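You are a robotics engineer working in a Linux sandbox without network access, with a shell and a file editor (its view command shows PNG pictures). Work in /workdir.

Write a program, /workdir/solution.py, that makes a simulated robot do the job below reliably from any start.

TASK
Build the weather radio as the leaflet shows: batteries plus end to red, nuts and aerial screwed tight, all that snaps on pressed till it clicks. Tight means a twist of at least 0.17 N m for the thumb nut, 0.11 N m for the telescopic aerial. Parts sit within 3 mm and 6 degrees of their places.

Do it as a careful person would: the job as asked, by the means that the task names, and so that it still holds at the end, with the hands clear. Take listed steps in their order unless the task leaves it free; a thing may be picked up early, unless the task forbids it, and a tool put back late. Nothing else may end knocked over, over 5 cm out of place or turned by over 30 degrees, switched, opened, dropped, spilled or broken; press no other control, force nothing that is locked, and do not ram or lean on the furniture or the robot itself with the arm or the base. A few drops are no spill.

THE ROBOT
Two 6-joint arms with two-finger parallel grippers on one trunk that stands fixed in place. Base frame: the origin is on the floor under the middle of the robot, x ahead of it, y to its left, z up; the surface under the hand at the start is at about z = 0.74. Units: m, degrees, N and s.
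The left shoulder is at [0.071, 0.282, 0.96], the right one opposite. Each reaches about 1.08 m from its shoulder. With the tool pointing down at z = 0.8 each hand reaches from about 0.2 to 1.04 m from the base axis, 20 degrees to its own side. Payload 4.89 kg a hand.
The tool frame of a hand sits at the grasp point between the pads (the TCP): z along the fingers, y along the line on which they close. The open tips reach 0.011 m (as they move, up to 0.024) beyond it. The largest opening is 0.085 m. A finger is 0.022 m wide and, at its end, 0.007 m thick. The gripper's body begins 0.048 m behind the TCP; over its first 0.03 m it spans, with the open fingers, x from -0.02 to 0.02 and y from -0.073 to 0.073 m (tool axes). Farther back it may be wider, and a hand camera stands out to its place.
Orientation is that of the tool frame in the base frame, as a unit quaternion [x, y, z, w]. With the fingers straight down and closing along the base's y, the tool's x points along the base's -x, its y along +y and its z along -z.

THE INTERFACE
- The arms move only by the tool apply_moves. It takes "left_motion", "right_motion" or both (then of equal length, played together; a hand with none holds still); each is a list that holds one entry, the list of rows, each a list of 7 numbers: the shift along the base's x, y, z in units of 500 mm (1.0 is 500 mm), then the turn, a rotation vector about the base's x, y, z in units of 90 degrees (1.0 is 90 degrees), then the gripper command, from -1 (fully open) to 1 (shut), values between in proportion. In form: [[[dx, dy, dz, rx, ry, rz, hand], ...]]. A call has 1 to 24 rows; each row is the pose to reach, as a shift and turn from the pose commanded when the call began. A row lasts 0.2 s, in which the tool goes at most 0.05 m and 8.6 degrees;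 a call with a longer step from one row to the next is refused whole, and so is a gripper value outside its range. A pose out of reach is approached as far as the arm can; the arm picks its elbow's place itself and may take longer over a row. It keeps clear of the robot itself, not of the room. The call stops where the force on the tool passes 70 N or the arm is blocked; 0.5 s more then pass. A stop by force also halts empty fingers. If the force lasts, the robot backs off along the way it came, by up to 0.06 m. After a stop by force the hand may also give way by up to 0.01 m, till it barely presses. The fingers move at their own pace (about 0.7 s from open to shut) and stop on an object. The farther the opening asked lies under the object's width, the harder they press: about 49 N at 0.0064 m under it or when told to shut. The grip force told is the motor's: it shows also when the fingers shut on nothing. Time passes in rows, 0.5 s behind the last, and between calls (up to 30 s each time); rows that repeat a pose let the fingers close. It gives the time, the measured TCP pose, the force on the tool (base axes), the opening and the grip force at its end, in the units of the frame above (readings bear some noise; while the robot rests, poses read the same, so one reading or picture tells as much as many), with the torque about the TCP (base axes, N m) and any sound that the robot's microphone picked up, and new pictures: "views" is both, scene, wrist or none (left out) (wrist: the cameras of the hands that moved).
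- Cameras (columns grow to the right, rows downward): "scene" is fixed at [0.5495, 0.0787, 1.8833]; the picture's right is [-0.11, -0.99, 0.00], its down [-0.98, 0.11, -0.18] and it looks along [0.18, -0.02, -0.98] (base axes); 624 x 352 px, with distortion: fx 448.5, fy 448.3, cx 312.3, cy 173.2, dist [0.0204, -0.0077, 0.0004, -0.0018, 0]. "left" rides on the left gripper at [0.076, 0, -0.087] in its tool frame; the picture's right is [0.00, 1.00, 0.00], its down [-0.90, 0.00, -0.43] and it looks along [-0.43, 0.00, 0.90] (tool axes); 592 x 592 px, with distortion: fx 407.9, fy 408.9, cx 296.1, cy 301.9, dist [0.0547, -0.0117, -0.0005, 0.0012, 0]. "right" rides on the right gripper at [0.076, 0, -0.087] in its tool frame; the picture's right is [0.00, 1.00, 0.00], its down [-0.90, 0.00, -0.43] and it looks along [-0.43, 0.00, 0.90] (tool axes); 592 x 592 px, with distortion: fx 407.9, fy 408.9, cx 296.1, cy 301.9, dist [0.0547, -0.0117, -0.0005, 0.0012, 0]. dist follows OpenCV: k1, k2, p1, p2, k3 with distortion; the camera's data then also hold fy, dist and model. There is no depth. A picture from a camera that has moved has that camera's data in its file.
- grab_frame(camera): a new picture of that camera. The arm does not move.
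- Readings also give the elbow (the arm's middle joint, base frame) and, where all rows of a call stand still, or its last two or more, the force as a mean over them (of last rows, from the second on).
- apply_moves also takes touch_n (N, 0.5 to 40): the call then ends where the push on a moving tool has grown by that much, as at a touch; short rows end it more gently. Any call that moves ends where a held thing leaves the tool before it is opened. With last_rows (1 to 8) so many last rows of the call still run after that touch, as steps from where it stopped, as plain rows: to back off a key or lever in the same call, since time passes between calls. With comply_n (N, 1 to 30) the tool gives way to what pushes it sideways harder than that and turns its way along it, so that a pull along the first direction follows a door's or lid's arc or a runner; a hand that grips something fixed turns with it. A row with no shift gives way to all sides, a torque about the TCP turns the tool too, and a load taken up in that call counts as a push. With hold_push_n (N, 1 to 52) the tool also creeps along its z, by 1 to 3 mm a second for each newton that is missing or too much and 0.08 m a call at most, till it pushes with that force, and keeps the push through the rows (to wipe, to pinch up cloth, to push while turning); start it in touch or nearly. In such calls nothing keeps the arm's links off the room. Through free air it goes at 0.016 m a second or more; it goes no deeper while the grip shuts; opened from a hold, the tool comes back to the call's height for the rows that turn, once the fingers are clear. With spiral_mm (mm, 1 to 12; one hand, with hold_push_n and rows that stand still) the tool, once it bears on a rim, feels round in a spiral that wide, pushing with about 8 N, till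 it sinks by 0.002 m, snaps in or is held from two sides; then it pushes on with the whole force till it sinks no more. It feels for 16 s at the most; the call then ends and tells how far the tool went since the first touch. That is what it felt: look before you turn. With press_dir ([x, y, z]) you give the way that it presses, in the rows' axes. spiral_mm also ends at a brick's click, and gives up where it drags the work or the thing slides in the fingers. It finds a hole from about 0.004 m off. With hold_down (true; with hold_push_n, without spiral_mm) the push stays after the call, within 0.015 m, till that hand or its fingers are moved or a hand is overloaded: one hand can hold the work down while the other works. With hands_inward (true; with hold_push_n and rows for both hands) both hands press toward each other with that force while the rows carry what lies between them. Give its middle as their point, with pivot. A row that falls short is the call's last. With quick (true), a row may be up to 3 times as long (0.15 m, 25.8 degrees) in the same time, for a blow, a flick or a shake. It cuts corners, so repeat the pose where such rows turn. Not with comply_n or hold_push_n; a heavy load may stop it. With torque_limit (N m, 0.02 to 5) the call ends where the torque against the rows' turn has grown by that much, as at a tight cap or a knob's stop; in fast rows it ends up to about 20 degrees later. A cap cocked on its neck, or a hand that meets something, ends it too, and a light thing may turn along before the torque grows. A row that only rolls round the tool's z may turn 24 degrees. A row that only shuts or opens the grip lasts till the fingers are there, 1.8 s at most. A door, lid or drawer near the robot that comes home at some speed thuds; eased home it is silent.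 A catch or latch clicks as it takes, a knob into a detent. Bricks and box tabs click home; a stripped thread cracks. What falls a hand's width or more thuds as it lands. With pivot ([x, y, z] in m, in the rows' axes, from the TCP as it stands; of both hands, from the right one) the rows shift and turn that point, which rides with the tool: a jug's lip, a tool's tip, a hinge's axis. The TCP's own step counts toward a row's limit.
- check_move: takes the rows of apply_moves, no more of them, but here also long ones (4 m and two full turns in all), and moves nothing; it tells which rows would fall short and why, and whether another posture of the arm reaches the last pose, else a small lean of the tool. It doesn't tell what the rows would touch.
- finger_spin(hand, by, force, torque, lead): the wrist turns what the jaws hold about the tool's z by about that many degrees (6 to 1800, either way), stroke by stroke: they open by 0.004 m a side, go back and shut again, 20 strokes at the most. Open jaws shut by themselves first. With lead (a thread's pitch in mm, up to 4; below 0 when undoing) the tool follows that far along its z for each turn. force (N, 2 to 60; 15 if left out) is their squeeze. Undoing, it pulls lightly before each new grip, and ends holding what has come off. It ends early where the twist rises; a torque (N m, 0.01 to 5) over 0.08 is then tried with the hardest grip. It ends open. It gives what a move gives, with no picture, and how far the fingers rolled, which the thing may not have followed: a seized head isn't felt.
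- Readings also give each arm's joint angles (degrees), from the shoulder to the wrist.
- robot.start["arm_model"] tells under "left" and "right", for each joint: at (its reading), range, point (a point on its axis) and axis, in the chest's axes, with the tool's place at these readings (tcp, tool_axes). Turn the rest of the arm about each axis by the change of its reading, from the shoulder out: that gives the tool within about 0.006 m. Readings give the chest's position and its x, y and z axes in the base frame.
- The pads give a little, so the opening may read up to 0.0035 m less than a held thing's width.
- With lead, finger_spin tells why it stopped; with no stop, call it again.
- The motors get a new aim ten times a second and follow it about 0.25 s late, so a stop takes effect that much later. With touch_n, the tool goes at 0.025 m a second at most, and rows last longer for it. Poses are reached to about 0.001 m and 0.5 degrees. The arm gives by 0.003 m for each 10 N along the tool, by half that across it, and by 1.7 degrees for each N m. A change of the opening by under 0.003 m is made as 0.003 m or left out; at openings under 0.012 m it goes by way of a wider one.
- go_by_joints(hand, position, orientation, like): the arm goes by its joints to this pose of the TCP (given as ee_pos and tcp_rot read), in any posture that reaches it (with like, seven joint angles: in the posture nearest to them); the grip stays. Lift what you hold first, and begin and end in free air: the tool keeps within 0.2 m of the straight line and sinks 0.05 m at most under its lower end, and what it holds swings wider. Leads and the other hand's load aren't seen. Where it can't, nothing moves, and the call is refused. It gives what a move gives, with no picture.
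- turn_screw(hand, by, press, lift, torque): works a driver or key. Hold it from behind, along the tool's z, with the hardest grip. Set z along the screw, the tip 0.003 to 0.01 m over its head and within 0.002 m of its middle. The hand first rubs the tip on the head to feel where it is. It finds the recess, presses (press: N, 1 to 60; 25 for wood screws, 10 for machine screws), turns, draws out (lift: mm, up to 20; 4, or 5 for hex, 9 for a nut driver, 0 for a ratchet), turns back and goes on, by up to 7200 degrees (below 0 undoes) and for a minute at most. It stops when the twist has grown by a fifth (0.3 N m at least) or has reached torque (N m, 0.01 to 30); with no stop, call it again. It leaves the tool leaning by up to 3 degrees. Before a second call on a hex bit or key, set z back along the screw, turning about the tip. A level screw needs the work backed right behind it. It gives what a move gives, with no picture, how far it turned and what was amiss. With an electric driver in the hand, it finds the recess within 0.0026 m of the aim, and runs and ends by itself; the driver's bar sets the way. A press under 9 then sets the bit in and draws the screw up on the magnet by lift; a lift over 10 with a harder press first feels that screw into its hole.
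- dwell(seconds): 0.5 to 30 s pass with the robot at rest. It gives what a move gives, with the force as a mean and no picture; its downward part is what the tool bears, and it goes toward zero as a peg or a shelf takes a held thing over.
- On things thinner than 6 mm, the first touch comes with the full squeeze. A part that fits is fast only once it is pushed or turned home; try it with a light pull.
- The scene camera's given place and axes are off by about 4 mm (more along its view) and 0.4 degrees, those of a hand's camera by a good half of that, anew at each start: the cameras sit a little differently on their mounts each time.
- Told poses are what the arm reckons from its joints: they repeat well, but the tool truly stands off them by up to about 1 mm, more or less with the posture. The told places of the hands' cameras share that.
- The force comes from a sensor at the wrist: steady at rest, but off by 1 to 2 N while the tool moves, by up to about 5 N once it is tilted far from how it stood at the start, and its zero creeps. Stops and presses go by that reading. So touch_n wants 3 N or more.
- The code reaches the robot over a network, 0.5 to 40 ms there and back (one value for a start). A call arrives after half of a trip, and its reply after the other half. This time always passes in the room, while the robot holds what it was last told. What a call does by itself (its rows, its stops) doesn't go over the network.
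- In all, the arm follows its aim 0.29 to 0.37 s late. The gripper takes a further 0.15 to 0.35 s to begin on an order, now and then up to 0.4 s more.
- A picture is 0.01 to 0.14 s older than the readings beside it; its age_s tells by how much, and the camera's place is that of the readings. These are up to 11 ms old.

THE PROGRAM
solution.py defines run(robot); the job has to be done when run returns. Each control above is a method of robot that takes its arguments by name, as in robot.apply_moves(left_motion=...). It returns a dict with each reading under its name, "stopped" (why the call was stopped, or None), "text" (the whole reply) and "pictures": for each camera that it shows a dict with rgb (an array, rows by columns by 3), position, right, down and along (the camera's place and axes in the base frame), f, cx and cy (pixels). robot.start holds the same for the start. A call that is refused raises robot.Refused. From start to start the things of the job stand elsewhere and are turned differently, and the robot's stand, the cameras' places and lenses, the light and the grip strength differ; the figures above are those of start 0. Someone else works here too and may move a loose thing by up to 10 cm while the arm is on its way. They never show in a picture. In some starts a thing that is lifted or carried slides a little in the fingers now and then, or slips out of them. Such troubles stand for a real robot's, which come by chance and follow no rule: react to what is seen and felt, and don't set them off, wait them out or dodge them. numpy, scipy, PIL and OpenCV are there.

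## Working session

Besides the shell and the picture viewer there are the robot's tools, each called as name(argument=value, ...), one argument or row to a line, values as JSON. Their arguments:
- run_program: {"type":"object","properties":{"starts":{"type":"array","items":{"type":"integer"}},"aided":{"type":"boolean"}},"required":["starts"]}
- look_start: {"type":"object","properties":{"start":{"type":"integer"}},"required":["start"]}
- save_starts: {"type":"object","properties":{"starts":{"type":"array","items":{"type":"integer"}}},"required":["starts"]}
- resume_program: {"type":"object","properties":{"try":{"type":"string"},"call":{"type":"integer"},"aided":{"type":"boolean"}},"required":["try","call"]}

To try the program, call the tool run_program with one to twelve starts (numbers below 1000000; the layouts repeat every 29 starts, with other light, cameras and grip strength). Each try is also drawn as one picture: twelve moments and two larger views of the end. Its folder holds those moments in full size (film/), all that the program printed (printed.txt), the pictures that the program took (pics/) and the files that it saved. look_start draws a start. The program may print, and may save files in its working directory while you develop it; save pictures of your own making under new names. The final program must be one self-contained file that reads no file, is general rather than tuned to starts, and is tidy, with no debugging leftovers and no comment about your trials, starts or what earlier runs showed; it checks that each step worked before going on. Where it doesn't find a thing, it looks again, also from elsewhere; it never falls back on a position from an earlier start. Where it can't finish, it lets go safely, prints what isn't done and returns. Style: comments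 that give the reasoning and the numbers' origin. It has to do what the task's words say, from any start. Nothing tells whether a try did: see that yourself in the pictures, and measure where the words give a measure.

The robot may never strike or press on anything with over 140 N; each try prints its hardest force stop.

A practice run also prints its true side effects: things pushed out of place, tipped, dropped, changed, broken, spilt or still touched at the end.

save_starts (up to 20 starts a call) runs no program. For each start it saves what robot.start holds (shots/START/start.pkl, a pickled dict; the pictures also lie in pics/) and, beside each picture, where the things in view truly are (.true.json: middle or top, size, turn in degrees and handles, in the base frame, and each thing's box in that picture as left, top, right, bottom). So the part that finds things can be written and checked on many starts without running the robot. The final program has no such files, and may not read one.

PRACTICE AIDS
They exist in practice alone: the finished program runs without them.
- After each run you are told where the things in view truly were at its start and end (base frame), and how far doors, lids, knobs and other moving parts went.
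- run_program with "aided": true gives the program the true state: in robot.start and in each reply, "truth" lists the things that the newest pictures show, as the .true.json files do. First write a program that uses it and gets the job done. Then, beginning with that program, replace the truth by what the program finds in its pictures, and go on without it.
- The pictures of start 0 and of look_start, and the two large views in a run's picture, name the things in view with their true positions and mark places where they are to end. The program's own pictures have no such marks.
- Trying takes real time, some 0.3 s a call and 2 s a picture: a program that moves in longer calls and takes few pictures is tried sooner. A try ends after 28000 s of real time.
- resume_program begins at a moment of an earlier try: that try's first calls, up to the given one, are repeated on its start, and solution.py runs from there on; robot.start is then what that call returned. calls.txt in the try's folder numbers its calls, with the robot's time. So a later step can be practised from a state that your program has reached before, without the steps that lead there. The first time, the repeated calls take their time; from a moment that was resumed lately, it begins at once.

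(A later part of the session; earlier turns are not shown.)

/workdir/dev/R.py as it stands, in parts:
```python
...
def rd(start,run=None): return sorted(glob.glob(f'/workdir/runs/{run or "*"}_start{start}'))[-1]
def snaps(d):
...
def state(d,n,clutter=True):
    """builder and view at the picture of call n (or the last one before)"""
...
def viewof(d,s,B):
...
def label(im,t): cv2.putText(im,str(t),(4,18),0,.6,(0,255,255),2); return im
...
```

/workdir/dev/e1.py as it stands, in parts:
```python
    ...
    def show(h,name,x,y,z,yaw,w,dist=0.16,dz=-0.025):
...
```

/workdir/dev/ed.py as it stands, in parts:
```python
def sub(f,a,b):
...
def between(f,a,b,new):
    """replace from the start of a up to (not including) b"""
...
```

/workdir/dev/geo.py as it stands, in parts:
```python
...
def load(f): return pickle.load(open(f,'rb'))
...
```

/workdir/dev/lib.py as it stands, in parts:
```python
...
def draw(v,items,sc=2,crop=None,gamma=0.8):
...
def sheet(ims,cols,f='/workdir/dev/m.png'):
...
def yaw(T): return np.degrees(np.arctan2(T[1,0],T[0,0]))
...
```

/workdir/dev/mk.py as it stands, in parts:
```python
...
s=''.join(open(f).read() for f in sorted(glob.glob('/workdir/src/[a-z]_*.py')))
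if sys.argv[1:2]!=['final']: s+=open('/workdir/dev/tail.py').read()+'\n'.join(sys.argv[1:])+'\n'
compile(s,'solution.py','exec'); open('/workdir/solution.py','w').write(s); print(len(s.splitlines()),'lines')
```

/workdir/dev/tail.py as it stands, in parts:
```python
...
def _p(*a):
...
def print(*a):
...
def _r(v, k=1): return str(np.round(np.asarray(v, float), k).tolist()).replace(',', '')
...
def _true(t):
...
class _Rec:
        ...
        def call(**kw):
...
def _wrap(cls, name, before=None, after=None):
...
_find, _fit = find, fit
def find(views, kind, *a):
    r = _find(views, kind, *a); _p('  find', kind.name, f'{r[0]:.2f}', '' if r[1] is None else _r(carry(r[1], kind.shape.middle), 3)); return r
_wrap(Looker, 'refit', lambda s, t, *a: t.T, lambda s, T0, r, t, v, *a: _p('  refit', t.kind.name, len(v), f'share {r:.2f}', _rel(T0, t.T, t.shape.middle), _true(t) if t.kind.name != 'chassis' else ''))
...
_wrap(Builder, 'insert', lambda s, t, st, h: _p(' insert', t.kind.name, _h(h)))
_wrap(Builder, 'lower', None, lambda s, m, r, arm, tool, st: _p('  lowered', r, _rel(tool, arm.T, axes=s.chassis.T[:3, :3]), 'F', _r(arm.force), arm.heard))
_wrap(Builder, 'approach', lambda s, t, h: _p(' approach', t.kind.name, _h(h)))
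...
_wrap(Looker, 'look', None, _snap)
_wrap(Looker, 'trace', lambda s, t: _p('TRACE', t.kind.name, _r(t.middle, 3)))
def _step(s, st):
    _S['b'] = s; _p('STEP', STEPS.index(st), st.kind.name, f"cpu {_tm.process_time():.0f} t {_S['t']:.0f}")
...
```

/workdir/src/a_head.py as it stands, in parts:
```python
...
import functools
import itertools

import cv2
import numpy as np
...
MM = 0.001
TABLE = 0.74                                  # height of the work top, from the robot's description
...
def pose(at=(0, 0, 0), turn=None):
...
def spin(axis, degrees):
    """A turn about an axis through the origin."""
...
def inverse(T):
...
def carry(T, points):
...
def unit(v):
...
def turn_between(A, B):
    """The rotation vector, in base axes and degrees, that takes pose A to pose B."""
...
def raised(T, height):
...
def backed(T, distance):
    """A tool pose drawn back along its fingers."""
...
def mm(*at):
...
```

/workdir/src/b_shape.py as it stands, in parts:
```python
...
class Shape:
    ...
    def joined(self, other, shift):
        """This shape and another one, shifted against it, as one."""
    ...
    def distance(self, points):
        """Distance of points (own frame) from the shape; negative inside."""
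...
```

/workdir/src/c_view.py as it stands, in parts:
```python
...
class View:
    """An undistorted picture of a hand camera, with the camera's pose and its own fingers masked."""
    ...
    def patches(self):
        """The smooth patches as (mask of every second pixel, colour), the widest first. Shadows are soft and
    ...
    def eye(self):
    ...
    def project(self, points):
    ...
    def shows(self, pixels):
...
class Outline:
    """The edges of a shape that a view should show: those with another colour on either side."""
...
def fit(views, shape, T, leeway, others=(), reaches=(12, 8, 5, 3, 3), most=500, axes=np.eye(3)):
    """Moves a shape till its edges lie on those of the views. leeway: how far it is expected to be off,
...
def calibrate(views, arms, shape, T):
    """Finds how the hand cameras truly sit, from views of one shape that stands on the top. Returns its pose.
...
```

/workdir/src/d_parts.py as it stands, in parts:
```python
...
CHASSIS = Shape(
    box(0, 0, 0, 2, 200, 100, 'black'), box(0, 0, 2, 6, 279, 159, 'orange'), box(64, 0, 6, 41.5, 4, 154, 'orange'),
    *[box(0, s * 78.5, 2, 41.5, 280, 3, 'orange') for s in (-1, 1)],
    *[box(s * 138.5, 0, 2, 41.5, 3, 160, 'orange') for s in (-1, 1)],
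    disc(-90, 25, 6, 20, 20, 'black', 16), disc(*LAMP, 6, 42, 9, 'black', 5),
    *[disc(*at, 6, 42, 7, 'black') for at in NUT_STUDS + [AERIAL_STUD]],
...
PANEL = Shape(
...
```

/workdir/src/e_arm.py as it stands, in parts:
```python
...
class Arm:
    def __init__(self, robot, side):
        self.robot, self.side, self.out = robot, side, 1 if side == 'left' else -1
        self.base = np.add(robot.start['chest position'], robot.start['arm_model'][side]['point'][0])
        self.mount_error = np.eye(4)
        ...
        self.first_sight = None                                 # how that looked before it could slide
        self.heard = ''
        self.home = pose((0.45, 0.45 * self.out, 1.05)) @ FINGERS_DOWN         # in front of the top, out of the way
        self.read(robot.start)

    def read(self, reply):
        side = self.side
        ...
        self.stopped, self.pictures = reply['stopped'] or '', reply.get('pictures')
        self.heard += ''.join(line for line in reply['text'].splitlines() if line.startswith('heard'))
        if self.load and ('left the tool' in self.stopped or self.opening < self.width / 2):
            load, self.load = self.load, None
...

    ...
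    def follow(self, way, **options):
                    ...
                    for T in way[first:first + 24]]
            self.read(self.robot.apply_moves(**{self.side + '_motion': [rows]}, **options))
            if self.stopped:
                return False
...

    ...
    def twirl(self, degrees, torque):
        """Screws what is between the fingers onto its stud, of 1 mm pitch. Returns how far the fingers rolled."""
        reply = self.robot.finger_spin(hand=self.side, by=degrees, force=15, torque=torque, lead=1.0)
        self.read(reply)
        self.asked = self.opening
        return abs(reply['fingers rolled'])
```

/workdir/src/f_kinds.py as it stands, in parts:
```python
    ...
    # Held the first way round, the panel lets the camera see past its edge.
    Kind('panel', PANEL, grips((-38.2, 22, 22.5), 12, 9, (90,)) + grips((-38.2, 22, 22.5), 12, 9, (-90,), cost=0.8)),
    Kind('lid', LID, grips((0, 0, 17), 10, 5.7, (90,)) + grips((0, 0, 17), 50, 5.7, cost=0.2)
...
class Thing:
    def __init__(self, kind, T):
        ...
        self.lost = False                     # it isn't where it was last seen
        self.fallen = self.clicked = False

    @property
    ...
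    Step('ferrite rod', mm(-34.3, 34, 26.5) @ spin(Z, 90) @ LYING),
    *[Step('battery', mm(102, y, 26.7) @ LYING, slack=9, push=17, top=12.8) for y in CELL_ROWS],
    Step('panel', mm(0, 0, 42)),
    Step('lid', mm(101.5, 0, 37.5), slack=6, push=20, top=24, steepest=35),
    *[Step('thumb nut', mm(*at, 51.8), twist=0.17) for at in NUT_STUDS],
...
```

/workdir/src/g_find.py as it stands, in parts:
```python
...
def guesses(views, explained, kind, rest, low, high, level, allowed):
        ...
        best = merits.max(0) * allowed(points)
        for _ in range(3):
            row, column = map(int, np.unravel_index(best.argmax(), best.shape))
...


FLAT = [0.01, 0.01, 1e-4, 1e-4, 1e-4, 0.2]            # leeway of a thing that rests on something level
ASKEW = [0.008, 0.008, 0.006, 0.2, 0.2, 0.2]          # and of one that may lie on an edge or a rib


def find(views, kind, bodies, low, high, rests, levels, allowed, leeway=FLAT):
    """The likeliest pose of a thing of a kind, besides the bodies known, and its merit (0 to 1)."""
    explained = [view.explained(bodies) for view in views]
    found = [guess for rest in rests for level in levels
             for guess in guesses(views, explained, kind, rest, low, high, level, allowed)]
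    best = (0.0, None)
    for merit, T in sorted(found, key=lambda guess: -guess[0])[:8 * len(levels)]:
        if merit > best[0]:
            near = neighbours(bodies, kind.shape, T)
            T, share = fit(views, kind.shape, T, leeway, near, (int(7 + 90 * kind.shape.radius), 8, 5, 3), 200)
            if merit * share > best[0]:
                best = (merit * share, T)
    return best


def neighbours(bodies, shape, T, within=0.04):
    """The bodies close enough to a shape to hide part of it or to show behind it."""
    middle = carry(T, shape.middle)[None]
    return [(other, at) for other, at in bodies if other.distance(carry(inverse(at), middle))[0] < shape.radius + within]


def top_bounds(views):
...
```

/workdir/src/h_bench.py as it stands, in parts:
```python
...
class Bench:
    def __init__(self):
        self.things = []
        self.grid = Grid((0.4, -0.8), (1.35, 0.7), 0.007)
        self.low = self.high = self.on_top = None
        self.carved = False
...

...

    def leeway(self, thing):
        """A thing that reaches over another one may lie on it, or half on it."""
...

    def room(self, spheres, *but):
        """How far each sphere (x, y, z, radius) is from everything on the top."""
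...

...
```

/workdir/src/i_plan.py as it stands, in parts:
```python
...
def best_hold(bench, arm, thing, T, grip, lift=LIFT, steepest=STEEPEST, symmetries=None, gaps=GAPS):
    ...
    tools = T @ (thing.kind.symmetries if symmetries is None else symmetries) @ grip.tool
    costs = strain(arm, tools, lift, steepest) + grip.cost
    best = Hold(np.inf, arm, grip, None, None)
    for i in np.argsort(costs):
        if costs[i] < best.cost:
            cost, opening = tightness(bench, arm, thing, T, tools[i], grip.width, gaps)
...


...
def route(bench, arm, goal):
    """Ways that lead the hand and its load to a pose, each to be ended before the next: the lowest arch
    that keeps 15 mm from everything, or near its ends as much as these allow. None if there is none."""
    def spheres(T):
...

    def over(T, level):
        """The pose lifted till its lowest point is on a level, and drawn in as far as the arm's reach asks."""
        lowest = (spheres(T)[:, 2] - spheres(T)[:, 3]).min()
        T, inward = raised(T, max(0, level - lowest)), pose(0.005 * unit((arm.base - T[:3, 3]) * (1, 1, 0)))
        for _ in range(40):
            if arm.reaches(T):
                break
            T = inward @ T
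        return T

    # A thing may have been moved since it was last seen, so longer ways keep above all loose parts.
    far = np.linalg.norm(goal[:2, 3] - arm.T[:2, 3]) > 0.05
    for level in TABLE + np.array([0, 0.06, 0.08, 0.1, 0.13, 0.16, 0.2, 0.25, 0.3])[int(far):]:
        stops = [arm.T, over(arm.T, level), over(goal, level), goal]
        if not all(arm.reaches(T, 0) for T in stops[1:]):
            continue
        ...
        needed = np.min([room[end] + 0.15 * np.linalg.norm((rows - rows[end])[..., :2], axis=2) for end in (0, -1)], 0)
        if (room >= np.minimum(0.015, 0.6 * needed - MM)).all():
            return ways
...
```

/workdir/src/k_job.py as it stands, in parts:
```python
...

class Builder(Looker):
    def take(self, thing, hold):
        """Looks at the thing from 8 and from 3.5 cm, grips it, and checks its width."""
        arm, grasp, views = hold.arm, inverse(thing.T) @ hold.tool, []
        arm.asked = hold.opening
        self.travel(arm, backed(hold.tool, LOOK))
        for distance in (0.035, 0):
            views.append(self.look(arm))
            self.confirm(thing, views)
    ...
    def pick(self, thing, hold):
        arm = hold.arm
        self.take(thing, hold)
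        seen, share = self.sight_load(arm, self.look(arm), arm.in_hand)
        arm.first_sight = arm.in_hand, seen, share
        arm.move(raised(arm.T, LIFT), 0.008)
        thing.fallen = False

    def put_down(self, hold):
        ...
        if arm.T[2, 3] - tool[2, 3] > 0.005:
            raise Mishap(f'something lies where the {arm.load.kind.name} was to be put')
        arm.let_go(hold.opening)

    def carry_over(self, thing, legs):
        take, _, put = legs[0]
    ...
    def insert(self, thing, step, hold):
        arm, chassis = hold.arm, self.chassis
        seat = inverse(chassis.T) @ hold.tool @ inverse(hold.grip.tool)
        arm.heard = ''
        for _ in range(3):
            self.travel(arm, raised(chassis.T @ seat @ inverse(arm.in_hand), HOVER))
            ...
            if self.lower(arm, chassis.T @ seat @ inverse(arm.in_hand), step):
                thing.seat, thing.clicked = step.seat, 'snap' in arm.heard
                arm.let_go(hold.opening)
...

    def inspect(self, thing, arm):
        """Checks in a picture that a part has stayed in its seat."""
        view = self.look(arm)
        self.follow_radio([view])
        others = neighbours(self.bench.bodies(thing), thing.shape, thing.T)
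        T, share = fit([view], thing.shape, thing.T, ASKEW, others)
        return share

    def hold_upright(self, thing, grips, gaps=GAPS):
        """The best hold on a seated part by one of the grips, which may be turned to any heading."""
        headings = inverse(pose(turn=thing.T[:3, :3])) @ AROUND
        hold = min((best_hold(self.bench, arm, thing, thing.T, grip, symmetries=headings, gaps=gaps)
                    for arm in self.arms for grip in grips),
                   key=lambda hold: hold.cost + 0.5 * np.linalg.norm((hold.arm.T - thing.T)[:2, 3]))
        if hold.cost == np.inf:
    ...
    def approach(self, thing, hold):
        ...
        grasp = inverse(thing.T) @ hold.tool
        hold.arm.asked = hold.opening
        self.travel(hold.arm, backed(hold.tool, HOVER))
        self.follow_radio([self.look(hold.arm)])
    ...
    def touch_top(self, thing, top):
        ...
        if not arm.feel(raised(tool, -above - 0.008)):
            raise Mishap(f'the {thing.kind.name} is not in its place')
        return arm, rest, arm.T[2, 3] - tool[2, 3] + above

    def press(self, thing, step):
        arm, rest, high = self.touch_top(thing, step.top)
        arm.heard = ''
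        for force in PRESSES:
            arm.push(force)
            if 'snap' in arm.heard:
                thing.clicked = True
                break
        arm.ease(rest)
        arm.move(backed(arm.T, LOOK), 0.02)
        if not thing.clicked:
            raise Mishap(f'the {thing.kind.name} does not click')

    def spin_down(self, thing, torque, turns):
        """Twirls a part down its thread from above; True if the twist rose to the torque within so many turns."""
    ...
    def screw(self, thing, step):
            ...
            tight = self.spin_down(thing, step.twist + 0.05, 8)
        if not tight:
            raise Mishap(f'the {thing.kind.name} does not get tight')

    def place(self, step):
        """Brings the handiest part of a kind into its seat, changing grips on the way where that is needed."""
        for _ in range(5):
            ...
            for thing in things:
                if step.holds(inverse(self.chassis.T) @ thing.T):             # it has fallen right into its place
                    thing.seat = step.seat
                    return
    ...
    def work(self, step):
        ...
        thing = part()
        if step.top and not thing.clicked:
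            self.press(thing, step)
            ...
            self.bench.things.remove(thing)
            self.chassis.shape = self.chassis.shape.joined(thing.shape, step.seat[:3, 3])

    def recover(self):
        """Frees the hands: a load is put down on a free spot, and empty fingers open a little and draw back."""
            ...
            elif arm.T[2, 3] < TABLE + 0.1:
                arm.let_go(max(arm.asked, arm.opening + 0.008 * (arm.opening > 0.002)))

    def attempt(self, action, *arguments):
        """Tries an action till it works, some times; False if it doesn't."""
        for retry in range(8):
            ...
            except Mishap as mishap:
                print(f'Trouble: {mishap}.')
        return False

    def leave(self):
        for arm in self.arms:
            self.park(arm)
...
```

```bash
cd /workdir/dev; export OPENBLAS_NUM_THREADS=1; cat > z3.py <<'E'
from R import *
d=rd(92); S=snaps(d); B,v=state(d,40,False)
ims=[]
for s in S[:15]:
    v=viewof(d,s,B); p=v.project(np.array([[0.85,-0.26,0.75]]))[0]
    if v.shows(p[None])[0]:
        im=draw(v,[],2); c=np.int32(p*2); im=cv2.copyMakeBorder(im,250,250,250,250,0)[c[1]:c[1]+500,c[0]:c[0]+500]; ims.append(label(np.ascontiguousarray(im),s['n']))
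sheet(ims[:6],3)
E
python z3.py
```

```text
(no output)
```

View /workdir/dev/m.png

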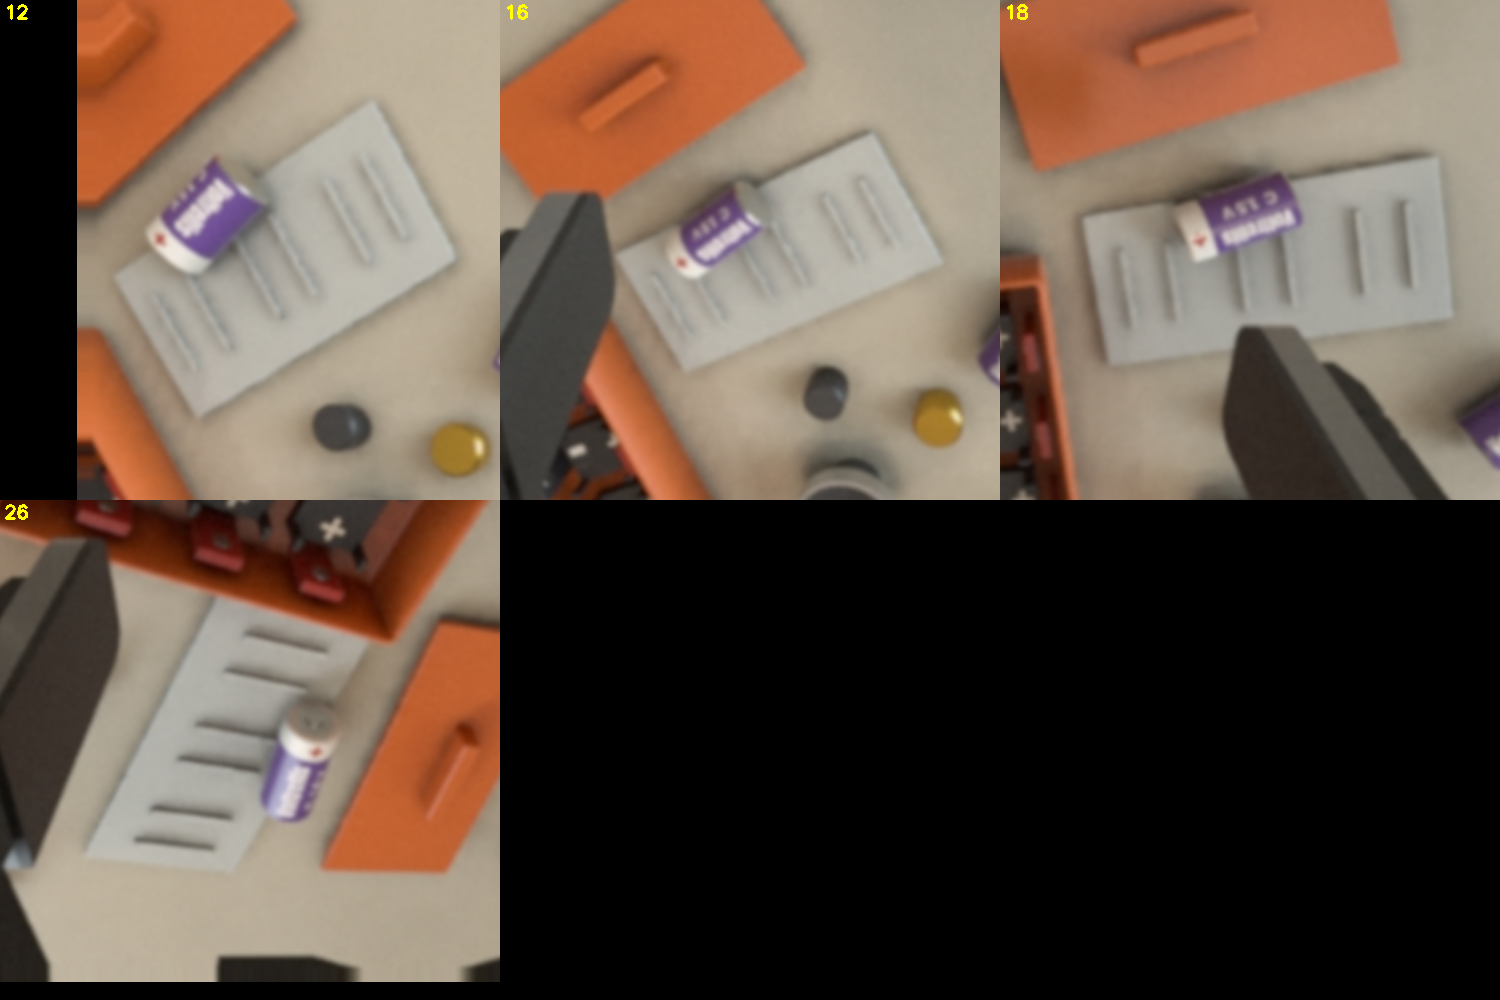

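```bash
cd /workdir/dev; export OPENBLAS_NUM_THREADS=1; cat > z4.py <<'E'
from R import *
B,v=state(rd(95),232); b=B.bench
for a in B.arms: print(a.side,a.T[:3,3],a.base)
if b.one('panel'): b.things.remove(b.one('panel')); B.chassis.shape=CHASSIS.joined(PANEL,STEPS[7].seat[:3,3])
t=b.one('lid'); print(t.middle,yaw(t.T)); legs=plan_seating(b,B.arms,t,STEPS[8])
for h,P,h2 in legs: print(h.arm.side,h.cost,h.tool[:3,3],h.tool[:3,2],h2.cost)
h=legs[0][0]; a=h.arm; a.asked=h.opening; goal=backed(h.tool,LOOK)
print(a.solve(goal), a.solve(h.tool)[1])
def spheres(T): return a.spheres(T,.085)
print('room at goal',b.room(spheres(goal)).min(), b.room(spheres(goal)).argmin(), len(spheres(goal)))
print(route(b,a,goal) is None)
import matplotlib; matplotlib.use('Agg'); import matplotlib.pyplot as plt
H=((b.clutter==0).sum(0))*7
plt.figure(figsize=(9,7)); plt.imshow(H.T,extent=(-.8,.7,1.35,.4)); plt.colorbar()
for s in spheres(goal): plt.gca().add_patch(plt.Circle((s[1],s[0]),s[3],fill=False,color='r'))
for x in b.things: plt.text(x.middle[1],x.middle[0],x.kind.name[:4],color='w')
plt.savefig('m.png',dpi=90)
E
python z4.py
```

```text
left [0.4508 0.4498 1.0497] [0.0601 0.4198 0.96  ]
right [ 0.8341 -0.0668  0.8996] [ 0.0601 -0.4202  0.96  ]
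[ 1.09792009 -0.41769527  0.7519968 ] 56.96288638969381
right 2.108542340307772 [ 1.05064667 -0.38695202  0.76005493] [ 0.41915882 -0.27259017 -0.86602568] 1.5767047559424217
right 0.009856270309090844 [ 0.939      -0.492       0.77599991] [ 2.71926215e-32  1.22464680e-16 -1.00000000e+00] 3.167433148285048e-07
(array([-0.01518557,  1.17980994,  0.72081626,  0.45458826, -0.26944222,
       -0.49874227]), array(0.05240125)) 0.02128890234080505
room at goal 0.012238858928247925 42 114
TrueTraceback (most recent call last):
  File "/workdir/dev/z4.py", line 12, in <module>
    import matplotlib; matplotlib.use('Agg'); import matplotlib.pyplot as plt
    ^^^^^^^^^^^^^^^^^
ModuleNotFoundError: No module named 'matplotlib'
```

```bash
cd /workdir/dev; export OPENBLAS_NUM_THREADS=1; cat p2.py; python - <<'E'
s=open('z4.py').read(); s=s[:s.index('import matplotlib')]
s+='''
def over(T, level):
    lowest = (spheres(T)[:, 2] - spheres(T)[:, 3]).min()
    T, inward = raised(T, max(0, level - lowest)), pose(0.005 * unit((a.base - T[:3, 3]) * (1, 1, 0)))
    for _ in range(40):
        if a.reaches(T): break
        T = inward @ T
    return T
for level in TABLE+np.array([.06,.08,.1,.13,.16,.2,.25,.3]):
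    stops=[a.T,over(a.T,level),over(goal,level),goal]
    ways=[a.sweep(A,B_) for A,B_ in zip(stops,stops[1:]) if not np.allclose(A,B_,atol=1e-5)]
    rows=np.array([spheres(T) for T in [a.T]+sum(ways,[])]); room=b.room(rows)
    needed=np.min([room[end]+.15*np.linalg.norm((rows-rows[end])[...,:2],axis=2) for end in (0,-1)],0)
    bad=room-np.minimum(.015,.6*needed-MM); i,j=np.unravel_index(bad.argmin(),bad.shape); print(round(level,2),i,len(rows),j,rows[i,j].round(3),room[i,j].round(4),room[[0,-1],j].round(4))
'''
open('z4.py','w').write(s)
E
python z4.py | tail -8
```

```text
from lib import *
def bench_of(l):
    b=Bench.__new__(Bench); b.__dict__.update(load(f'/tmp/bench{l}.pkl')); b.grid=Grid((0.4, -0.8), (1.35, 0.7), 0.007)
    b.things=[Thing(KINDS[n],T) for n,T in load(f'/tmp/found{l}.pkl')[0]]; b.one('chassis').seat=np.eye(4); return b
def plot(b,label,extra=()):
    h=(b.clutter==0).sum(0); im=np.zeros((*h.shape,3),np.uint8); im[b.on_top]=90; im[h>0]=np.c_[100+0*h[h>0],0*h[h>0],np.clip(60+h[h>0]*6,0,255)]
    im[b.foreign&(h==0)]=(60,90,60); im=cv2.resize(im,None,fx=2,fy=2,interpolation=0)
    for k,(shape,T) in enumerate(b.bodies()+list(extra)):
        c=((carry(T,shape.corners).reshape(-1,3)[:,:2]-b.grid.origin)/b.grid.cell+.5)*2
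        if k<len(b.things): cv2.fillConvexPoly(im,cv2.convexHull(np.int32(c)),tuple(map(float,np.clip(PALETTE[shape.tint[0]][::-1]*200,0,255))))
        else: cv2.polylines(im,[cv2.convexHull(np.int32(c))],True,(0,255,0))
    im=np.ascontiguousarray(im.transpose(1,0,2)[::-1,::-1][10:-25,15:-5]); cv2.putText(im,label,(4,16),0,.6,(0,255,255)); return im
class FR: pass
def mkarms(l):
    r=FR(); r.start=load(f'{rundir(l)}/start.pkl'); A=[Arm(r,'left'),Arm(r,'right')]
    for a in A: a.load=None
    return A
if __name__=='__main__':
    ims=[]
    for l in range(29):
        b=bench_of(l); A=mkarms(l); t0=time.time(); way,bl=plan_chassis(b,A); c=b.one('chassis').T
        print(l,np.round(c[:2,3],3),round(yaw(c)),None if way is None else (np.round((way[-1]-c)[:2,3],2),round(turn_between(c,way[-1])[2]),[t.kind.name for t in bl]),f'{time.time()-t0:.1f}s',flush=True)
        ims.append(plot(b,str(l),[(CHASSIS,way[-1])] if way else []))
    sheet(ims,5)
0.8 25 28 39 [ 1.02  -0.269  0.864  0.01 ] 0.011 [0.03   0.0197]
0.82 25 29 39 [ 1.02  -0.269  0.868  0.01 ] 0.011 [0.03   0.0197]
0.84 26 29 39 [ 1.03  -0.284  0.889  0.01 ] 0.0098 [0.03   0.0197]
0.87 26 30 39 [ 1.03  -0.284  0.918  0.01 ] 0.0098 [0.03   0.0197]
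0.9 27 31 39 [ 1.03  -0.284  0.947  0.01 ] 0.0098 [0.03   0.0197]
0.94 28 33 39 [ 1.03  -0.284  0.987  0.01 ] 0.0098 [0.03   0.0197]
0.99 32 35 42 [ 1.042 -0.298  0.968  0.013] 0.0068 [0.03   0.0122]
1.04 34 38 42 [ 1.048 -0.298  0.993  0.013] 0.0027 [0.03   0.0122]
```

```bash
cd /workdir/dev; export OPENBLAS_NUM_THREADS=1; python - <<'E'
from ed import *
# ---- find
between('g_find.py','FLAT = [0.01','def neighbours','''FLAT = [0.01, 0.01, 1e-4, 1e-4, 1e-4, 0.2]            # leeway of a thing that rests on something level
ASKEW = [0.008, 0.008, 0.006, 0.2, 0.2, 0.2]          # and of one that may lie on an edge or a rib


def find(views, bench, kind, low, high, rests, levels, fallen=False):
    """The likeliest thing of a kind besides those known, and its merit (0 to 1). What has fallen may lie anywhere."""
    bodies, allowed = bench.bodies(), bench.allowed(*bench.things * fallen)
    explained = [view.explained(bodies) for view in views]
    found = [guess for rest in rests for level in levels
             for guess in guesses(views, explained, kind, rest, low, high, level, allowed)]
    best, reaches = (0.0, None), (int(7 + 90 * kind.shape.radius), 8, 5, 3)
    for merit, T in sorted(found, key=lambda guess: -guess[0])[:8 * len(levels) * len(rests)]:
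        thing = Thing(kind, T)
        if merit > best[0] and not bench.taken(thing.middle):
            near = neighbours(bodies, kind.shape, T)
            ways = [(T, FLAT)] if kind.name in ('chassis', 'aerial') and not fallen or not (fallen or bench.overlaps(thing)) \\
                else [(T, FLAT), (raised(T, 0.004), ASKEW)]
            for start, leeway in ways:
                T, share = fit(views, kind.shape, start, leeway, near, reaches, 200)
                if merit * share > best[0] and not bench.taken(carry(T, kind.shape.middle)):
                    best = (merit * share, Thing(kind, T))
    return best


''')
between('h_bench.py','    def leeway(self, thing)','    def room(','''    def taken(self, point):
        return any(shape.distance(carry(inverse(T), point[None]))[0] < 0 for shape, T in self.bodies())

    def overlaps(self, thing):
        """A thing that reaches over another one may lie on it, or half on it."""
        own = ndimage.binary_erosion(self.footprint([(thing.shape, thing.T)]))
        return (own & self.footprint(self.bodies(thing))).any()

''')
sub('h_bench.py',"        self.things = []\n","        self.things = []\n        self.jinxed = []                      # holds that have led to trouble\n")
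# ---- plan
sub('i_plan.py',"    costs = strain(arm, tools, lift, steepest) + grip.cost\n","""    costs = strain(arm, tools, lift, steepest) + grip.cost
    for hold in bench.jinxed:                 # what has failed once is likely to fail again
        costs += (hold.arm is arm) * (np.abs((tools - hold.tool) * (1, 1, 1, 30)).max((1, 2)) < 0.2)
""")
sub('i_plan.py',"    for level in TABLE + np.array([0, 0.06, 0.08, 0.1, 0.13, 0.16, 0.2, 0.25, 0.3])[int(far):]:\n",
"    levels = TABLE + np.array([0, 0.06, 0.08, 0.1, 0.13, 0.16, 0.2, 0.25, 0.3])[int(far):]\n    for margin, level in itertools.product((0.015, 0.004), levels):\n")
sub('i_plan.py',"np.minimum(0.015, 0.6 * needed - MM)","np.minimum(margin, 0.6 * needed - MM)")
sub('i_plan.py',"that keeps 15 mm from everything, or near its ends as much as these allow.","that keeps 15 mm from everything (4 at a pinch), or near its ends as much as these allow.")
# ---- kinds
sub('f_kinds.py',"grips((-38.2, 22, 22.5), 12, 9, (90,)) + grips((-38.2, 22, 22.5), 12, 9, (-90,), cost=0.8)","grips((-38.2, 3, 22.5), 12, 9, (90,)) + grips((-38.2, 3, 22.5), 12, 9, (-90,), cost=0.8)")
sub('f_kinds.py',"mm(102, y, 26.7) @ LYING","mm(102.8, y, 26.7) @ LYING")
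sub('f_kinds.py',"Step('panel', mm(0, 0, 42))","Step('panel', mm(0, 0, 42), slack=2.5)")
sub('f_kinds.py',"slack=6, push=20","slack=3.5, push=20")
sub('f_kinds.py',"        self.fallen = self.clicked = False\n","        self.fallen = False\n        self.stuck = False                    # it lies on its seat, but has to be lifted and put on anew\n")
# ---- arm
sub('e_arm.py',"    def __init__(self, robot, side):\n        self.robot, self.side, self.out = robot, side, 1 if side == 'left' else -1\n","    def __init__(self, robot, side, sounds):\n        self.robot, self.side, self.sounds, self.out = robot, side, sounds, 1 if side == 'left' else -1\n")
sub('e_arm.py',"        self.heard = ''\n","")
sub('e_arm.py',"        self.heard += ''.join(line for line in reply['text'].splitlines() if line.startswith('heard'))\n","        self.sounds += [word for line in reply['text'].splitlines() if line.startswith('heard')\n                        for word in re.findall('snap|pop', line)]\n")
sub('a_head.py',"import itertools\n","import itertools\nimport re\n")
sub('e_arm.py',"            self.read(self.robot.apply_moves(**{self.side + '_motion': [rows]}, **options))\n","            self.call('apply_moves', **{self.side + '_motion': [rows]}, **options)\n")
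sub('e_arm.py',"    def read(self, reply):","""    def call(self, control, **arguments):
        try:
            reply = getattr(self.robot, control)(**arguments)
        except self.robot.Refused as refusal:
            raise Mishap(f'the robot refused a move ({refusal})') from None
        self.read(reply)
        return reply

    def read(self, reply):""")
sub('e_arm.py',"""        reply = self.robot.finger_spin(hand=self.side, by=degrees, force=15, torque=torque, lead=1.0)
        self.read(reply)
""","""        reply = self.call('finger_spin', hand=self.side, by=degrees, force=15, torque=torque, lead=1.0)
""")
E
cat > /workdir/src/j_eyes.py <<'E'


# ---------------------------------------------------------------------------------------------
# Getting about and looking
# ---------------------------------------------------------------------------------------------

EYE = np.array([0.076, 0, -0.087])            # the hand camera's place in the tool frame
GAZE = spin(Y, -13.5)[:3, 2]                  # and the middle of what it sees beside the fingers
PRESENT = 0.35                                # close up, a thing in its place shows more of its edges than this
DRIFT = [0.003, 0.003, 1e-4, 1e-4, 1e-4, 0.02]            # leeway of the radio from one step to the next
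BETWEEN_PADS = [0.004, 0.0005, 0.004, 0.02, 0.15, 0.02]   # and of a load, along the tool's axes
SLIDES = [(7, 0, 0), (-7, 0, 0), (0, 7, 0), (0, 0, 15), (0, 0, -15)]      # where else to seek a load: mm, mm, degrees

# Points on the top for each arm to look at; together the views cover all that the arms can reach.
SURVEY = {'left': [(0.7, 0.36), (0.98, 0.36), (0.98, 0.1), (0.7, 0.1)],
          'right': [(0.7, -0.4), (0.9, -0.64), (0.98, -0.4), (0.98, -0.14), (0.7, -0.14)]}


def gap(A, B, shape):
    """How far a shape's corners lie apart at two poses, at most."""
    return np.linalg.norm(carry(A, shape.corners) - carry(B, shape.corners), axis=2).max()


def best_fit(fits):
    return max(fits, key=lambda found: np.nan_to_num(found[1]))


class Looker:
    """Keeps the bench up to date with what the hand cameras see."""

    def __init__(self, robot):
        self.bench, self.sounds = Bench(), []
        self.arms = [Arm(robot, side, self.sounds) for side in ('left', 'right')]
        self.searches = 0

    @property
    def chassis(self):
        return self.bench.one('chassis')

    def go(self, arm, goal):
        ways = route(self.bench, arm, goal)
        if ways is None:
            raise Mishap(f'the {arm.side} hand has no free way')
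        if not all(arm.follow(way) for way in ways) or np.linalg.norm((arm.T - goal)[:3, 3]) > 0.01:
            raise Mishap(f'the {arm.side} hand was held up on its way')

    def park(self, arm):
        if np.linalg.norm((arm.T - arm.home)[:3, 3]) > 0.01:
            self.go(arm, arm.home)

    def travel(self, arm, goal):
        """Only one arm is over the top at a time, so they can't meet or hide things from each other."""
        self.park(self.arms[arm is self.arms[0]])
        self.go(arm, goal)

    def look(self, arm):
        arm.follow([arm.T], views='wrist')                # the still row lets the arm come to rest
        return View(arm.pictures[arm.side], arm, self.bench)

    def viewpoint(self, arm, target, distance, lean, roll):
        """A free pose to see a point from, as near to the wish as the arm's reach allows; None if there is none."""
        heading = np.degrees(np.arctan2(*(target - arm.base)[1::-1]))
        for farther, steeper in itertools.product((0, 0.05, 0.1, 0.15), range(lean, 50, 5)):
            turn = tool_turn(heading, steeper, roll * arm.out)
            T = pose(target - carry(turn, EYE + (distance + farther) * GAZE)) @ turn
            if arm.reaches(T) and self.bench.room(arm.spheres(T, FULL_OPENING)).min() > 0.015:
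                return T
        return None

    def look_at(self, arm, target, distance, lean=0, roll=0):
        """A list of the view of a point, empty if the arm can't get one."""
        arm.asked = FULL_OPENING
        T = self.viewpoint(arm, target, distance, lean, roll)
        if T is None or route(self.bench, arm, T) is None:
            return []
        self.travel(arm, T)
        return [self.look(arm)]

    def look_around(self, at):
        """Views of a place from two sides, which tell heights. The sides differ from search to search, as a gleam
        can spoil a view."""
        arm, swing = self.arms[int(at[1] < 0)], (0, 50, -50)[self.searches % 3]
        return [view for roll in (-80, 80) for view in self.look_at(arm, np.r_[at[:2], TABLE + 0.01], 0.29, 0, roll + swing)]

    def survey(self):
        """Rolled by 150 degrees, the camera stands out beyond the hand, and its arm casts no shadow on what it sees."""
        views = []
        for arm in self.arms:
            own = [view for at in SURVEY[arm.side] for view in self.look_at(arm, np.r_[at, TABLE], 0.38, 15, 150)]
            arm.top_colour = np.median([view.patches[0][1] for view in own], 0)
            views += own
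        return views

    def discover(self, kind, views, low, high, rests, fallen=False):
        """Takes in the likeliest thing of a kind between two corners, if it is likely enough."""
        bench, heights = self.bench, (0, 0.023, 0.046) if fallen else (0,)    # the chassis' floor and the panel too
        if kind.name == 'aerial' and bench.one('stand') and not fallen:
            heights = (0.008,)
        merit, thing = find(views, bench, kind, low, high, rests, TABLE + np.array(heights), fallen)
        if merit < (0.6 * SURE if kind.name == 'chassis' else SURE):          # its fine detail is blurred from afar
            return None
        thing.fallen = fallen
        bench.add(thing)
        return thing

    def take_stock(self):
        """Finds the kit, and from three more views of the chassis each, how the cameras sit on the hands."""
        bench = self.bench
        bench.things.clear()
        views = self.survey()
        bench.measure(views)
        for kind in KINDS.values():
            low, high = bench.low - 0.01, bench.high + 0.01
            if kind.name == 'loudspeaker':                # the drawings on the leaflet could pass for small parts
                bench.carve(views)
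            if kind.name == 'aerial' and bench.one('stand'):
                low, high = bench.one('stand').middle - 0.1, bench.one('stand').middle + 0.1
            for _ in range(kind.count):
                self.discover(kind, views, low, high, kind.rests[:1])
            if kind.name == 'chassis':
                chassis = self.chassis or self.search(kind)
                closer = [view for arm in self.arms[::-1] for wish in ((0.27, 15, 90), (0.27, 0, 0), (0.22, 15, -90))
                          for view in self.look_at(arm, chassis.middle, *wish)]
                chassis.T, chassis.seat = calibrate(views + closer, self.arms, chassis.shape, chassis.T), np.eye(4)
        bench.carve(views + closer)

    def search(self, kind, near=(), fallen=False):
        """Looks for a thing of a kind where it was last, then at whatever wasn't recognised, then everywhere."""
        self.searches += 1
        everywhere = [np.r_[x, y, TABLE] for y in np.arange(self.bench.high[1] - 0.1, -0.6, -0.2) for x in (0.7, 0.92)]
        if fallen:
            everywhere.sort(key=lambda at: np.linalg.norm(at - near[0]))
        for at in [*near, *self.bench.strays() * (not fallen), *everywhere]:
            views = self.look_around(at)
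            thing = views and self.discover(kind, views, at - 0.16, at + 0.16, kind.rests, fallen)
            if thing:
                return thing
        raise Mishap(f'no {kind.name} was found')

    def fetch(self, kind):
        """The loose things of a kind; lost ones are sought first, as they may lie in the way."""
        for thing in [thing for thing in self.bench.things if thing.lost]:
            self.bench.things.remove(thing)
            self.search(thing.kind, [thing.middle], thing.fallen)
        return [thing for thing in self.bench.things if thing.kind is kind and thing.seat is None] or [self.search(kind)]

    def refit(self, thing, views, leeway=FLAT):
        """Fits a thing to views, and returns the share of its edges that they show. If that is small, the fit starts
        anew from all round. A loose battery is tried both ways."""
        others = neighbours(self.bench.bodies(thing), thing.shape, thing.T)
        starts = [thing.T] + [thing.T @ spin(X, 180)] * (thing.kind.name == 'battery' and thing.seat is None)
        T, share = best_fit(fit(views, thing.shape, T, leeway, others) for T in starts)
        if share < 1.3 * PRESENT:
            starts = [spin(Z, heading) @ mm(6, 0, 0) @ spin(Z, -heading) @ thing.T for heading in range(0, 360, 60)]
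            T, share = best_fit([(T, 1.1 * share)] + [fit(views, thing.shape, T, leeway, others) for T in starts])
        if share >= PRESENT:
            thing.T = T
        return share

    def confirm(self, thing, views):
        """Makes sure from close views that a thing lies as planned."""
        before = thing.T
        if self.refit(thing, views) < PRESENT:
            thing.lost = thing.seat is None
            raise Mishap(f'the {thing.kind.name} is not where it was')
        if gap(before, thing.T, thing.shape) > 0.008:
            raise Mishap(f'the {thing.kind.name} lies otherwise than planned')

    def follow_radio(self, views):
        """Pushes shift the radio by a millimetre or two, so it is fitted anew in each view of it."""
        if self.refit(self.chassis, views, DRIFT) < 0.5 * PRESENT:
            raise Mishap('the radio is not where it was')
        self.bench.place_radio(self.chassis.T)

    def relocate_radio(self):
        """Makes sure of the radio's place with empty hands, and seeks it if it has been moved."""
        bench, chassis = self.bench, self.chassis
        if self.refit(chassis, self.look_around(chassis.middle), DRIFT) < PRESENT:
            radio = bench.radio()
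            bench.things = [thing for thing in bench.things if thing not in radio]
            try:
                found = self.search(Kind('chassis', chassis.shape), [chassis.middle])
                bench.things.remove(found)
                chassis.T = found.T
            finally:
                bench.things = radio + bench.things
        bench.place_radio(chassis.T)

    def sight_load(self, arm, view, in_hand):
        """Fits the load in the tool frame. It can slide and swing between the pads, but not move across them."""
        others = [(finger_shape(arm.opening), arm.T)] + neighbours(self.bench.bodies(arm.load), arm.load.shape, arm.load.T, 0.1)
        T, share = fit([view], arm.load.shape, arm.T @ in_hand, BETWEEN_PADS, others, (14, 9, 5, 3, 3), axes=arm.T[:3, :3])
        return inverse(arm.T) @ T, share

    def follow_load(self, arm, view):
        """Compares the load's pose in the fingers with that seen before the lift; what the fit errs by drops out.
        One view tells distance badly, so a slide counts only if it shows across the picture."""
        nominal, first, first_share = arm.first_sight
        seen, share = self.sight_load(arm, view, first)
        if share < 0.7 * first_share:
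            slides = [mm(x, 0, z) @ spin(Y, swing) @ first for x, z, swing in SLIDES]
            seen, share = best_fit([(seen, 1.15 * share)] + [self.sight_load(arm, view, T) for T in slides])
        edges = Outline(view, arm.load.shape, arm.T @ first).points
        shift = view.project(carry(arm.T @ seen, edges)) - view.project(carry(arm.T @ first, edges))
        slid = share > 0.25 and np.linalg.norm(shift, axis=1).mean() > 2.5
        arm.in_hand = seen @ inverse(first) @ nominal if slid else nominal
        arm.load.T = arm.T @ arm.in_hand
E
python - <<'E'
from ed import *
f='k_job.py'
sub(f,"class Builder(Looker):\n","""class Builder(Looker):
    tried = None                              # the hold that is being worked with

    @property
    def clicked(self):
        return self.sounds[-1:] == ['snap']

""")
sub(f,"        arm.asked = hold.opening\n        self.travel(arm, backed(hold.tool, LOOK))","        arm.asked, self.tried = hold.opening, hold\n        self.travel(arm, backed(hold.tool, LOOK))")
sub(f,"        thing.fallen = False\n","        thing.fallen = thing.stuck = False\n")
sub(f,"""        arm = hold.arm
        place = hold.tool @ inverse(hold.grip.tool)
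""","""        arm, thing, self.tried = hold.arm, hold.arm.load, hold
        place = hold.tool @ inverse(hold.grip.tool)
""")
sub(f,"""was to be put')
        arm.let_go(hold.opening)
""","""was to be put')
        arm.let_go(hold.opening)
        thing.T = place
""")
sub(f,"        arm, chassis = hold.arm, self.chassis\n","        arm, chassis, self.tried = hold.arm, self.chassis, hold\n")
sub(f,"        arm.heard = ''\n        for _ in range(3):","        for _ in range(3):")
sub(f,"thing.seat, thing.clicked = step.seat, 'snap' in arm.heard","thing.seat = step.seat")
between(f,"    def inspect(","    def hold_upright",'''    def inspect(self, thing, arm):
        """Checks in a picture that a part has stayed in its seat."""
        view = self.look(arm)
        self.follow_radio([view])
        T, share = fit([view], thing.shape, thing.T, ASKEW, neighbours(self.bench.bodies(thing), thing.shape, thing.T))
        if share < 0.2:
            self.give_up_seat(thing, 'is not in its place')

    @staticmethod
    def give_up_seat(thing, why):
        thing.seat, thing.lost, thing.fallen = None, True, True
        raise Mishap(f'the {thing.kind.name} {why}')

''')
sub(f,"        hold.arm.asked = hold.opening\n        self.travel(hold.arm, backed(hold.tool, HOVER))","        hold.arm.asked, self.tried = hold.opening, hold\n        self.travel(hold.arm, backed(hold.tool, HOVER))")
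sub(f,"            raise Mishap(f'the {thing.kind.name} is not in its place')\n        return arm, rest","            self.give_up_seat(thing, 'is not in its place')\n        return arm, rest")
between(f,"    def press(","    def spin_down",'''    def press(self, thing, step):
        arm, rest, high = self.touch_top(thing, step.top)
        for force in PRESSES:
            if not self.clicked:
                arm.push(force)
        arm.ease(rest)
        arm.move(backed(arm.T, LOOK), 0.02)
        if not self.clicked:
            thing.seat, thing.stuck = None, True
            raise Mishap(f'the {thing.kind.name} does not click')

''')
sub(f,"if step.holds(inverse(self.chassis.T) @ thing.T):             # it has fallen right into its place","if step.holds(inverse(self.chassis.T) @ thing.T) and not thing.stuck:         # it fell right into place")
sub(f,"if step.top and not thing.clicked:","if step.top and not self.clicked:")
sub(f,"""            self.chassis.shape = self.chassis.shape.joined(thing.shape, step.seat[:3, 3])
""","""            self.chassis.shape = self.chassis.shape.joined(thing.shape, step.seat[:3, 3])
        self.sounds.clear()
""")
sub(f,"""        if not tight:
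            raise Mishap(f'the {thing.kind.name} does not get tight')
""","""        if not tight:
            raise Mishap(f'the {thing.kind.name} does not get tight')
        arm, rest, high = self.touch_top(thing, thing.shape.high[2] / MM)
        arm.move(backed(arm.T, HOVER), 0.02)
""")
sub(f,"""                print(f'Trouble: {mishap}.')
""","""                print(f'Trouble: {mishap}.')
                self.bench.jinxed += [self.tried] if self.tried else []
                self.tried = None
                self.doubt = 'radio' in str(mishap) or 'into its place' in str(mishap)
""")
sub(f,"    tried = None                              # the hold that is being worked with\n","    tried = None                              # the hold that is being worked with\n    doubt = False                             # about the radio's place\n")
sub(f,"""arm.opening + 0.008 * (arm.opening > 0.002)))
""","""arm.opening + 0.008 * (arm.opening > 0.002)))
        if self.doubt:
            self.relocate_radio()
""")
t='/workdir/dev/tail.py'
sub(t,"def find(views, kind, *a):\n    r = _find(views, kind, *a); _p('  find', kind.name, f'{r[0]:.2f}', '' if r[1] is None else _r(carry(r[1], kind.shape.middle), 3)); return r",
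"def find(views, bench, kind, *a):\n    r = _find(views, bench, kind, *a); _p('  find', kind.name, f'{r[0]:.2f}', '' if r[1] is None else _r(r[1].middle, 3) + _r(r[1].T[2, :3], 2) + _true(r[1])); return r")
sub(t,"'F', _r(arm.force), arm.heard))","'F', _r(arm.force), s.sounds))")
sub(t,"_wrap(Looker, 'trace', lambda s, t: _p('TRACE', t.kind.name, _r(t.middle, 3)))\n","_wrap(Looker, 'relocate_radio', lambda s: _p('RELOCATE'))\n")
sub('/workdir/dev/p2.py',"[Arm(r,'left'),Arm(r,'right')]","[Arm(r,'left',[]),Arm(r,'right',[])]")
sub('/workdir/dev/p2.py',"b.grid=Grid(","b.jinxed=[]; b.grid=Grid(")
E
cd /workdir; python dev/mk.py; cd dev; cat > z5.py <<'E'
from R import *
for st,n in ((87,116),(87,121),(87,142),(87,100),(95,151),(93,225)):
    B,v=state(rd(st),n,False); a=next(a for a in B.arms if a.load)
    H0=a.first_sight[1] if a.first_sight and n!=116 else a.in_hand
    H,sh=B.sight_load(a,v,H0); print(st,n,a.load.kind.name,round(sh,2),a.first_sight[2].round(2),((H-H0)[:3,3]*1000).round(1),turn_between(H0,H).round(1))
    if n!=116: B.follow_load(a,v); print('  slid',a.in_hand is not a.first_sight[0])
d=rd(92); B,v=state(d,34); V=[viewof(d,s,B) for s in snaps(d)[:9]]; b=B.bench
b.things.remove([t for t in b.things if t.kind.name=='battery'][2]); t0=time.time()
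m,t=find(V,b,KINDS['battery'],b.low,b.high,KINDS['battery'].rests,[TABLE]); print(m,t.middle,t.T[2,:3],time.time()-t0)
print([x for x in B.truth if 'radio battery' in x['name']])
E
python z5.py
```

```text
1801 lines
87 116 ferrite rod 0.89 0.59 [ 0.2 -0.8 -0.1] [-0.   1.1 -0.1]
87 121 ferrite rod 0.76 0.89 [-0.1 -0.2 -0.6] [0.  0.2 0.1]
  slid False
87 142 ferrite rod 0.67 0.82 [-0.3 -0.1  0. ] [-0.   0.1 -0.1]
  slid False
87 100 tuner board 0.74 0.81 [ 0.6  0.5 -0.3] [-0.4  0.1 -0. ]
  slid False
95 151 battery 0.68 0.43 [-1.9 -0.1  2.4] [-0.  -1.6  0.1]
  slid False
93 225 battery 0.68 0.69 [-0.2  0.1  0.3] [ 0.  -0.1  0.1]
  slid FalseTraceback (most recent call last):
  File "/workdir/dev/z5.py", line 8, in <module>
    b.things.remove([t for t in b.things if t.kind.name=='battery'][2]); t0=time.time()
                    ~~~~~~~~~~~~~~~~~~~~~~~~~~~~~~~~~~~~~~~~~~~~~~~^^^
IndexError: list index out of range
```

```bash
cd /workdir/dev; export OPENBLAS_NUM_THREADS=1; cat > z6.py <<'E'
import re,glob
for f in sorted(glob.glob('/workdir/runs/020*/printed.txt')):
    L=open(f).read().split('\n'); out={'l':[],'r':[]}
    for i,l in enumerate(L):
        m=re.search(r' take (.*?) ([lr]) lean (\d+)',l)
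        if m: cur=m.groups()
        if 'gripped' in l and 'sight' in L[i+1]:
            v=re.search(r'\[(\S+) (\S+) (\S+)\]\[',L[i+1]).groups(); out[cur[1]].append(cur[0][:3]+':'+','.join(v))
    print(f[-22:-12]); [print('  ',k,' '.join(v)) for k,v in out.items()]
E
python z6.py; cat > z7.py <<'E'
from R import *
for st in (87,88,90,92,93,95):
    B,v=state(rd(st),60,False)
    print(st,[((a.mount_error[:3,3]*1000).round(1),turn_between(np.eye(4),a.mount_error).round(2)) for a in B.arms])
E
python z7.py
```

```text
20_start87
   l lou:0.7,0.9,-0.4 tun:0.1,1.0,-0.3 tun:-0.2,0.8,0.2 fer:0.0,0.8,0.6 fer:-0.4,0.7,1.2 fer:-0.3,0.6,1.2 fer:-0.6,0.5,0.8 fer:-0.4,0.7,1.5 fer:-1.0,1.0,2.1 fer:-1.0,0.8,2.0
   r dyn:-1.4,-0.6,1.8 fer:0.2,-0.8,-0.1
20_start88
   l thu:0.2,0.2,0.2 bat:-2.3,0.5,1.5 tun:1.8,0.7,0.6 fer:-0.3,0.6,-0.9 fer:0.5,0.8,-0.9 fer:1.0,0.9,-1.0 fer:0.4,0.7,-0.9 fer:0.5,1.0,-1.5 fer:0.8,0.8,-1.2 fer:0.2,0.6,-1.7 fer:1.1,0.9,-1.5
   r dyn:-0.7,-0.4,1.8 lou:0.6,-0.5,-1.2
20_start90
   l tun:-1.1,1.0,-0.1 pan:-0.3,0.5,0.5
   r dyn:-1.6,-0.7,1.5 lou:0.5,-0.6,-1.0 fer:0.4,-0.9,0.3 bat:-0.4,-0.3,0.2 bat:-0.1,-0.6,-0.1 bat:-0.8,-0.3,-0.3 lid:-0.1,-0.1,-0.3
20_start92
   l tun:-0.4,0.6,0.1 fer:-0.1,0.6,-0.9
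   r dyn:-0.9,-0.1,0.8 lou:-0.0,0.2,-0.0 bat:-0.4,-0.0,1.2
20_start93
   l thu:-0.5,0.2,0.4 dyn:-0.0,0.7,0.3 lou:0.2,0.6,-1.0 tun:0.0,0.8,-0.1 fer:-0.0,0.5,-0.9 pan:-0.2,0.8,-0.6
   r lou:-0.7,-0.2,0.9 fer:0.2,0.1,-0.3 bat:-0.2,-0.0,0.5 bat:-2.3,0.1,2.0 bat:-2.2,0.2,0.8 bat:-1.4,-0.1,2.0 lid:-0.0,-0.1,0.2 lid:-0.3,-0.1,0.8
20_start95
   l tun:0.2,0.5,-0.2 pan:-0.3,0.3,-0.1
   r dyn:-1.3,-0.3,0.4 lou:0.3,-0.4,-1.1 fer:0.4,-0.4,0.3 bat:-2.1,-0.3,2.4 bat:-0.2,-0.3,-0.8 bat:-0.7,-0.1,-0.0 pan:-0.3,-0.3,0.9
87 [(array([ 3.7,  0.4, -1.5]), array([-0.06, -0.18,  0.15])), (array([-2. , -3.3, -4.3]), array([-0.07,  0.12, -0.09]))]
88 [(array([-0.7,  2.3,  0.5]), array([-0.2 , -0.12, -0.1 ])), (array([-1.5, -1.3,  0.1]), array([-0.11,  0.2 , -0.1 ]))]
90 [(array([ 1.1, -0.2,  2.1]), array([-0.03,  0.04, -0.2 ])), (array([-1.9,  2.5, -4.2]), array([0.38, 0.05, 0.04]))]
92 [(array([-0.1,  1. , -6.5]), array([ 0.  , -0.17, -0.24])), (array([-3.6, -3.4, -2.1]), array([-0.1 ,  0.19,  0.06]))]
93 [(array([-0.7,  3.3,  1.2]), array([ 0.18, -0.18,  0.03])), (array([-2.1, -2.5, -3.6]), array([-0.19, -0.04,  0.3 ]))]
95 [(array([ 2.2,  2.3, -3. ]), array([ 0.1 , -0.14, -0.06])), (array([-2.8,  0.7, -4.7]), array([ 0.09,  0.26, -0.05]))]
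```

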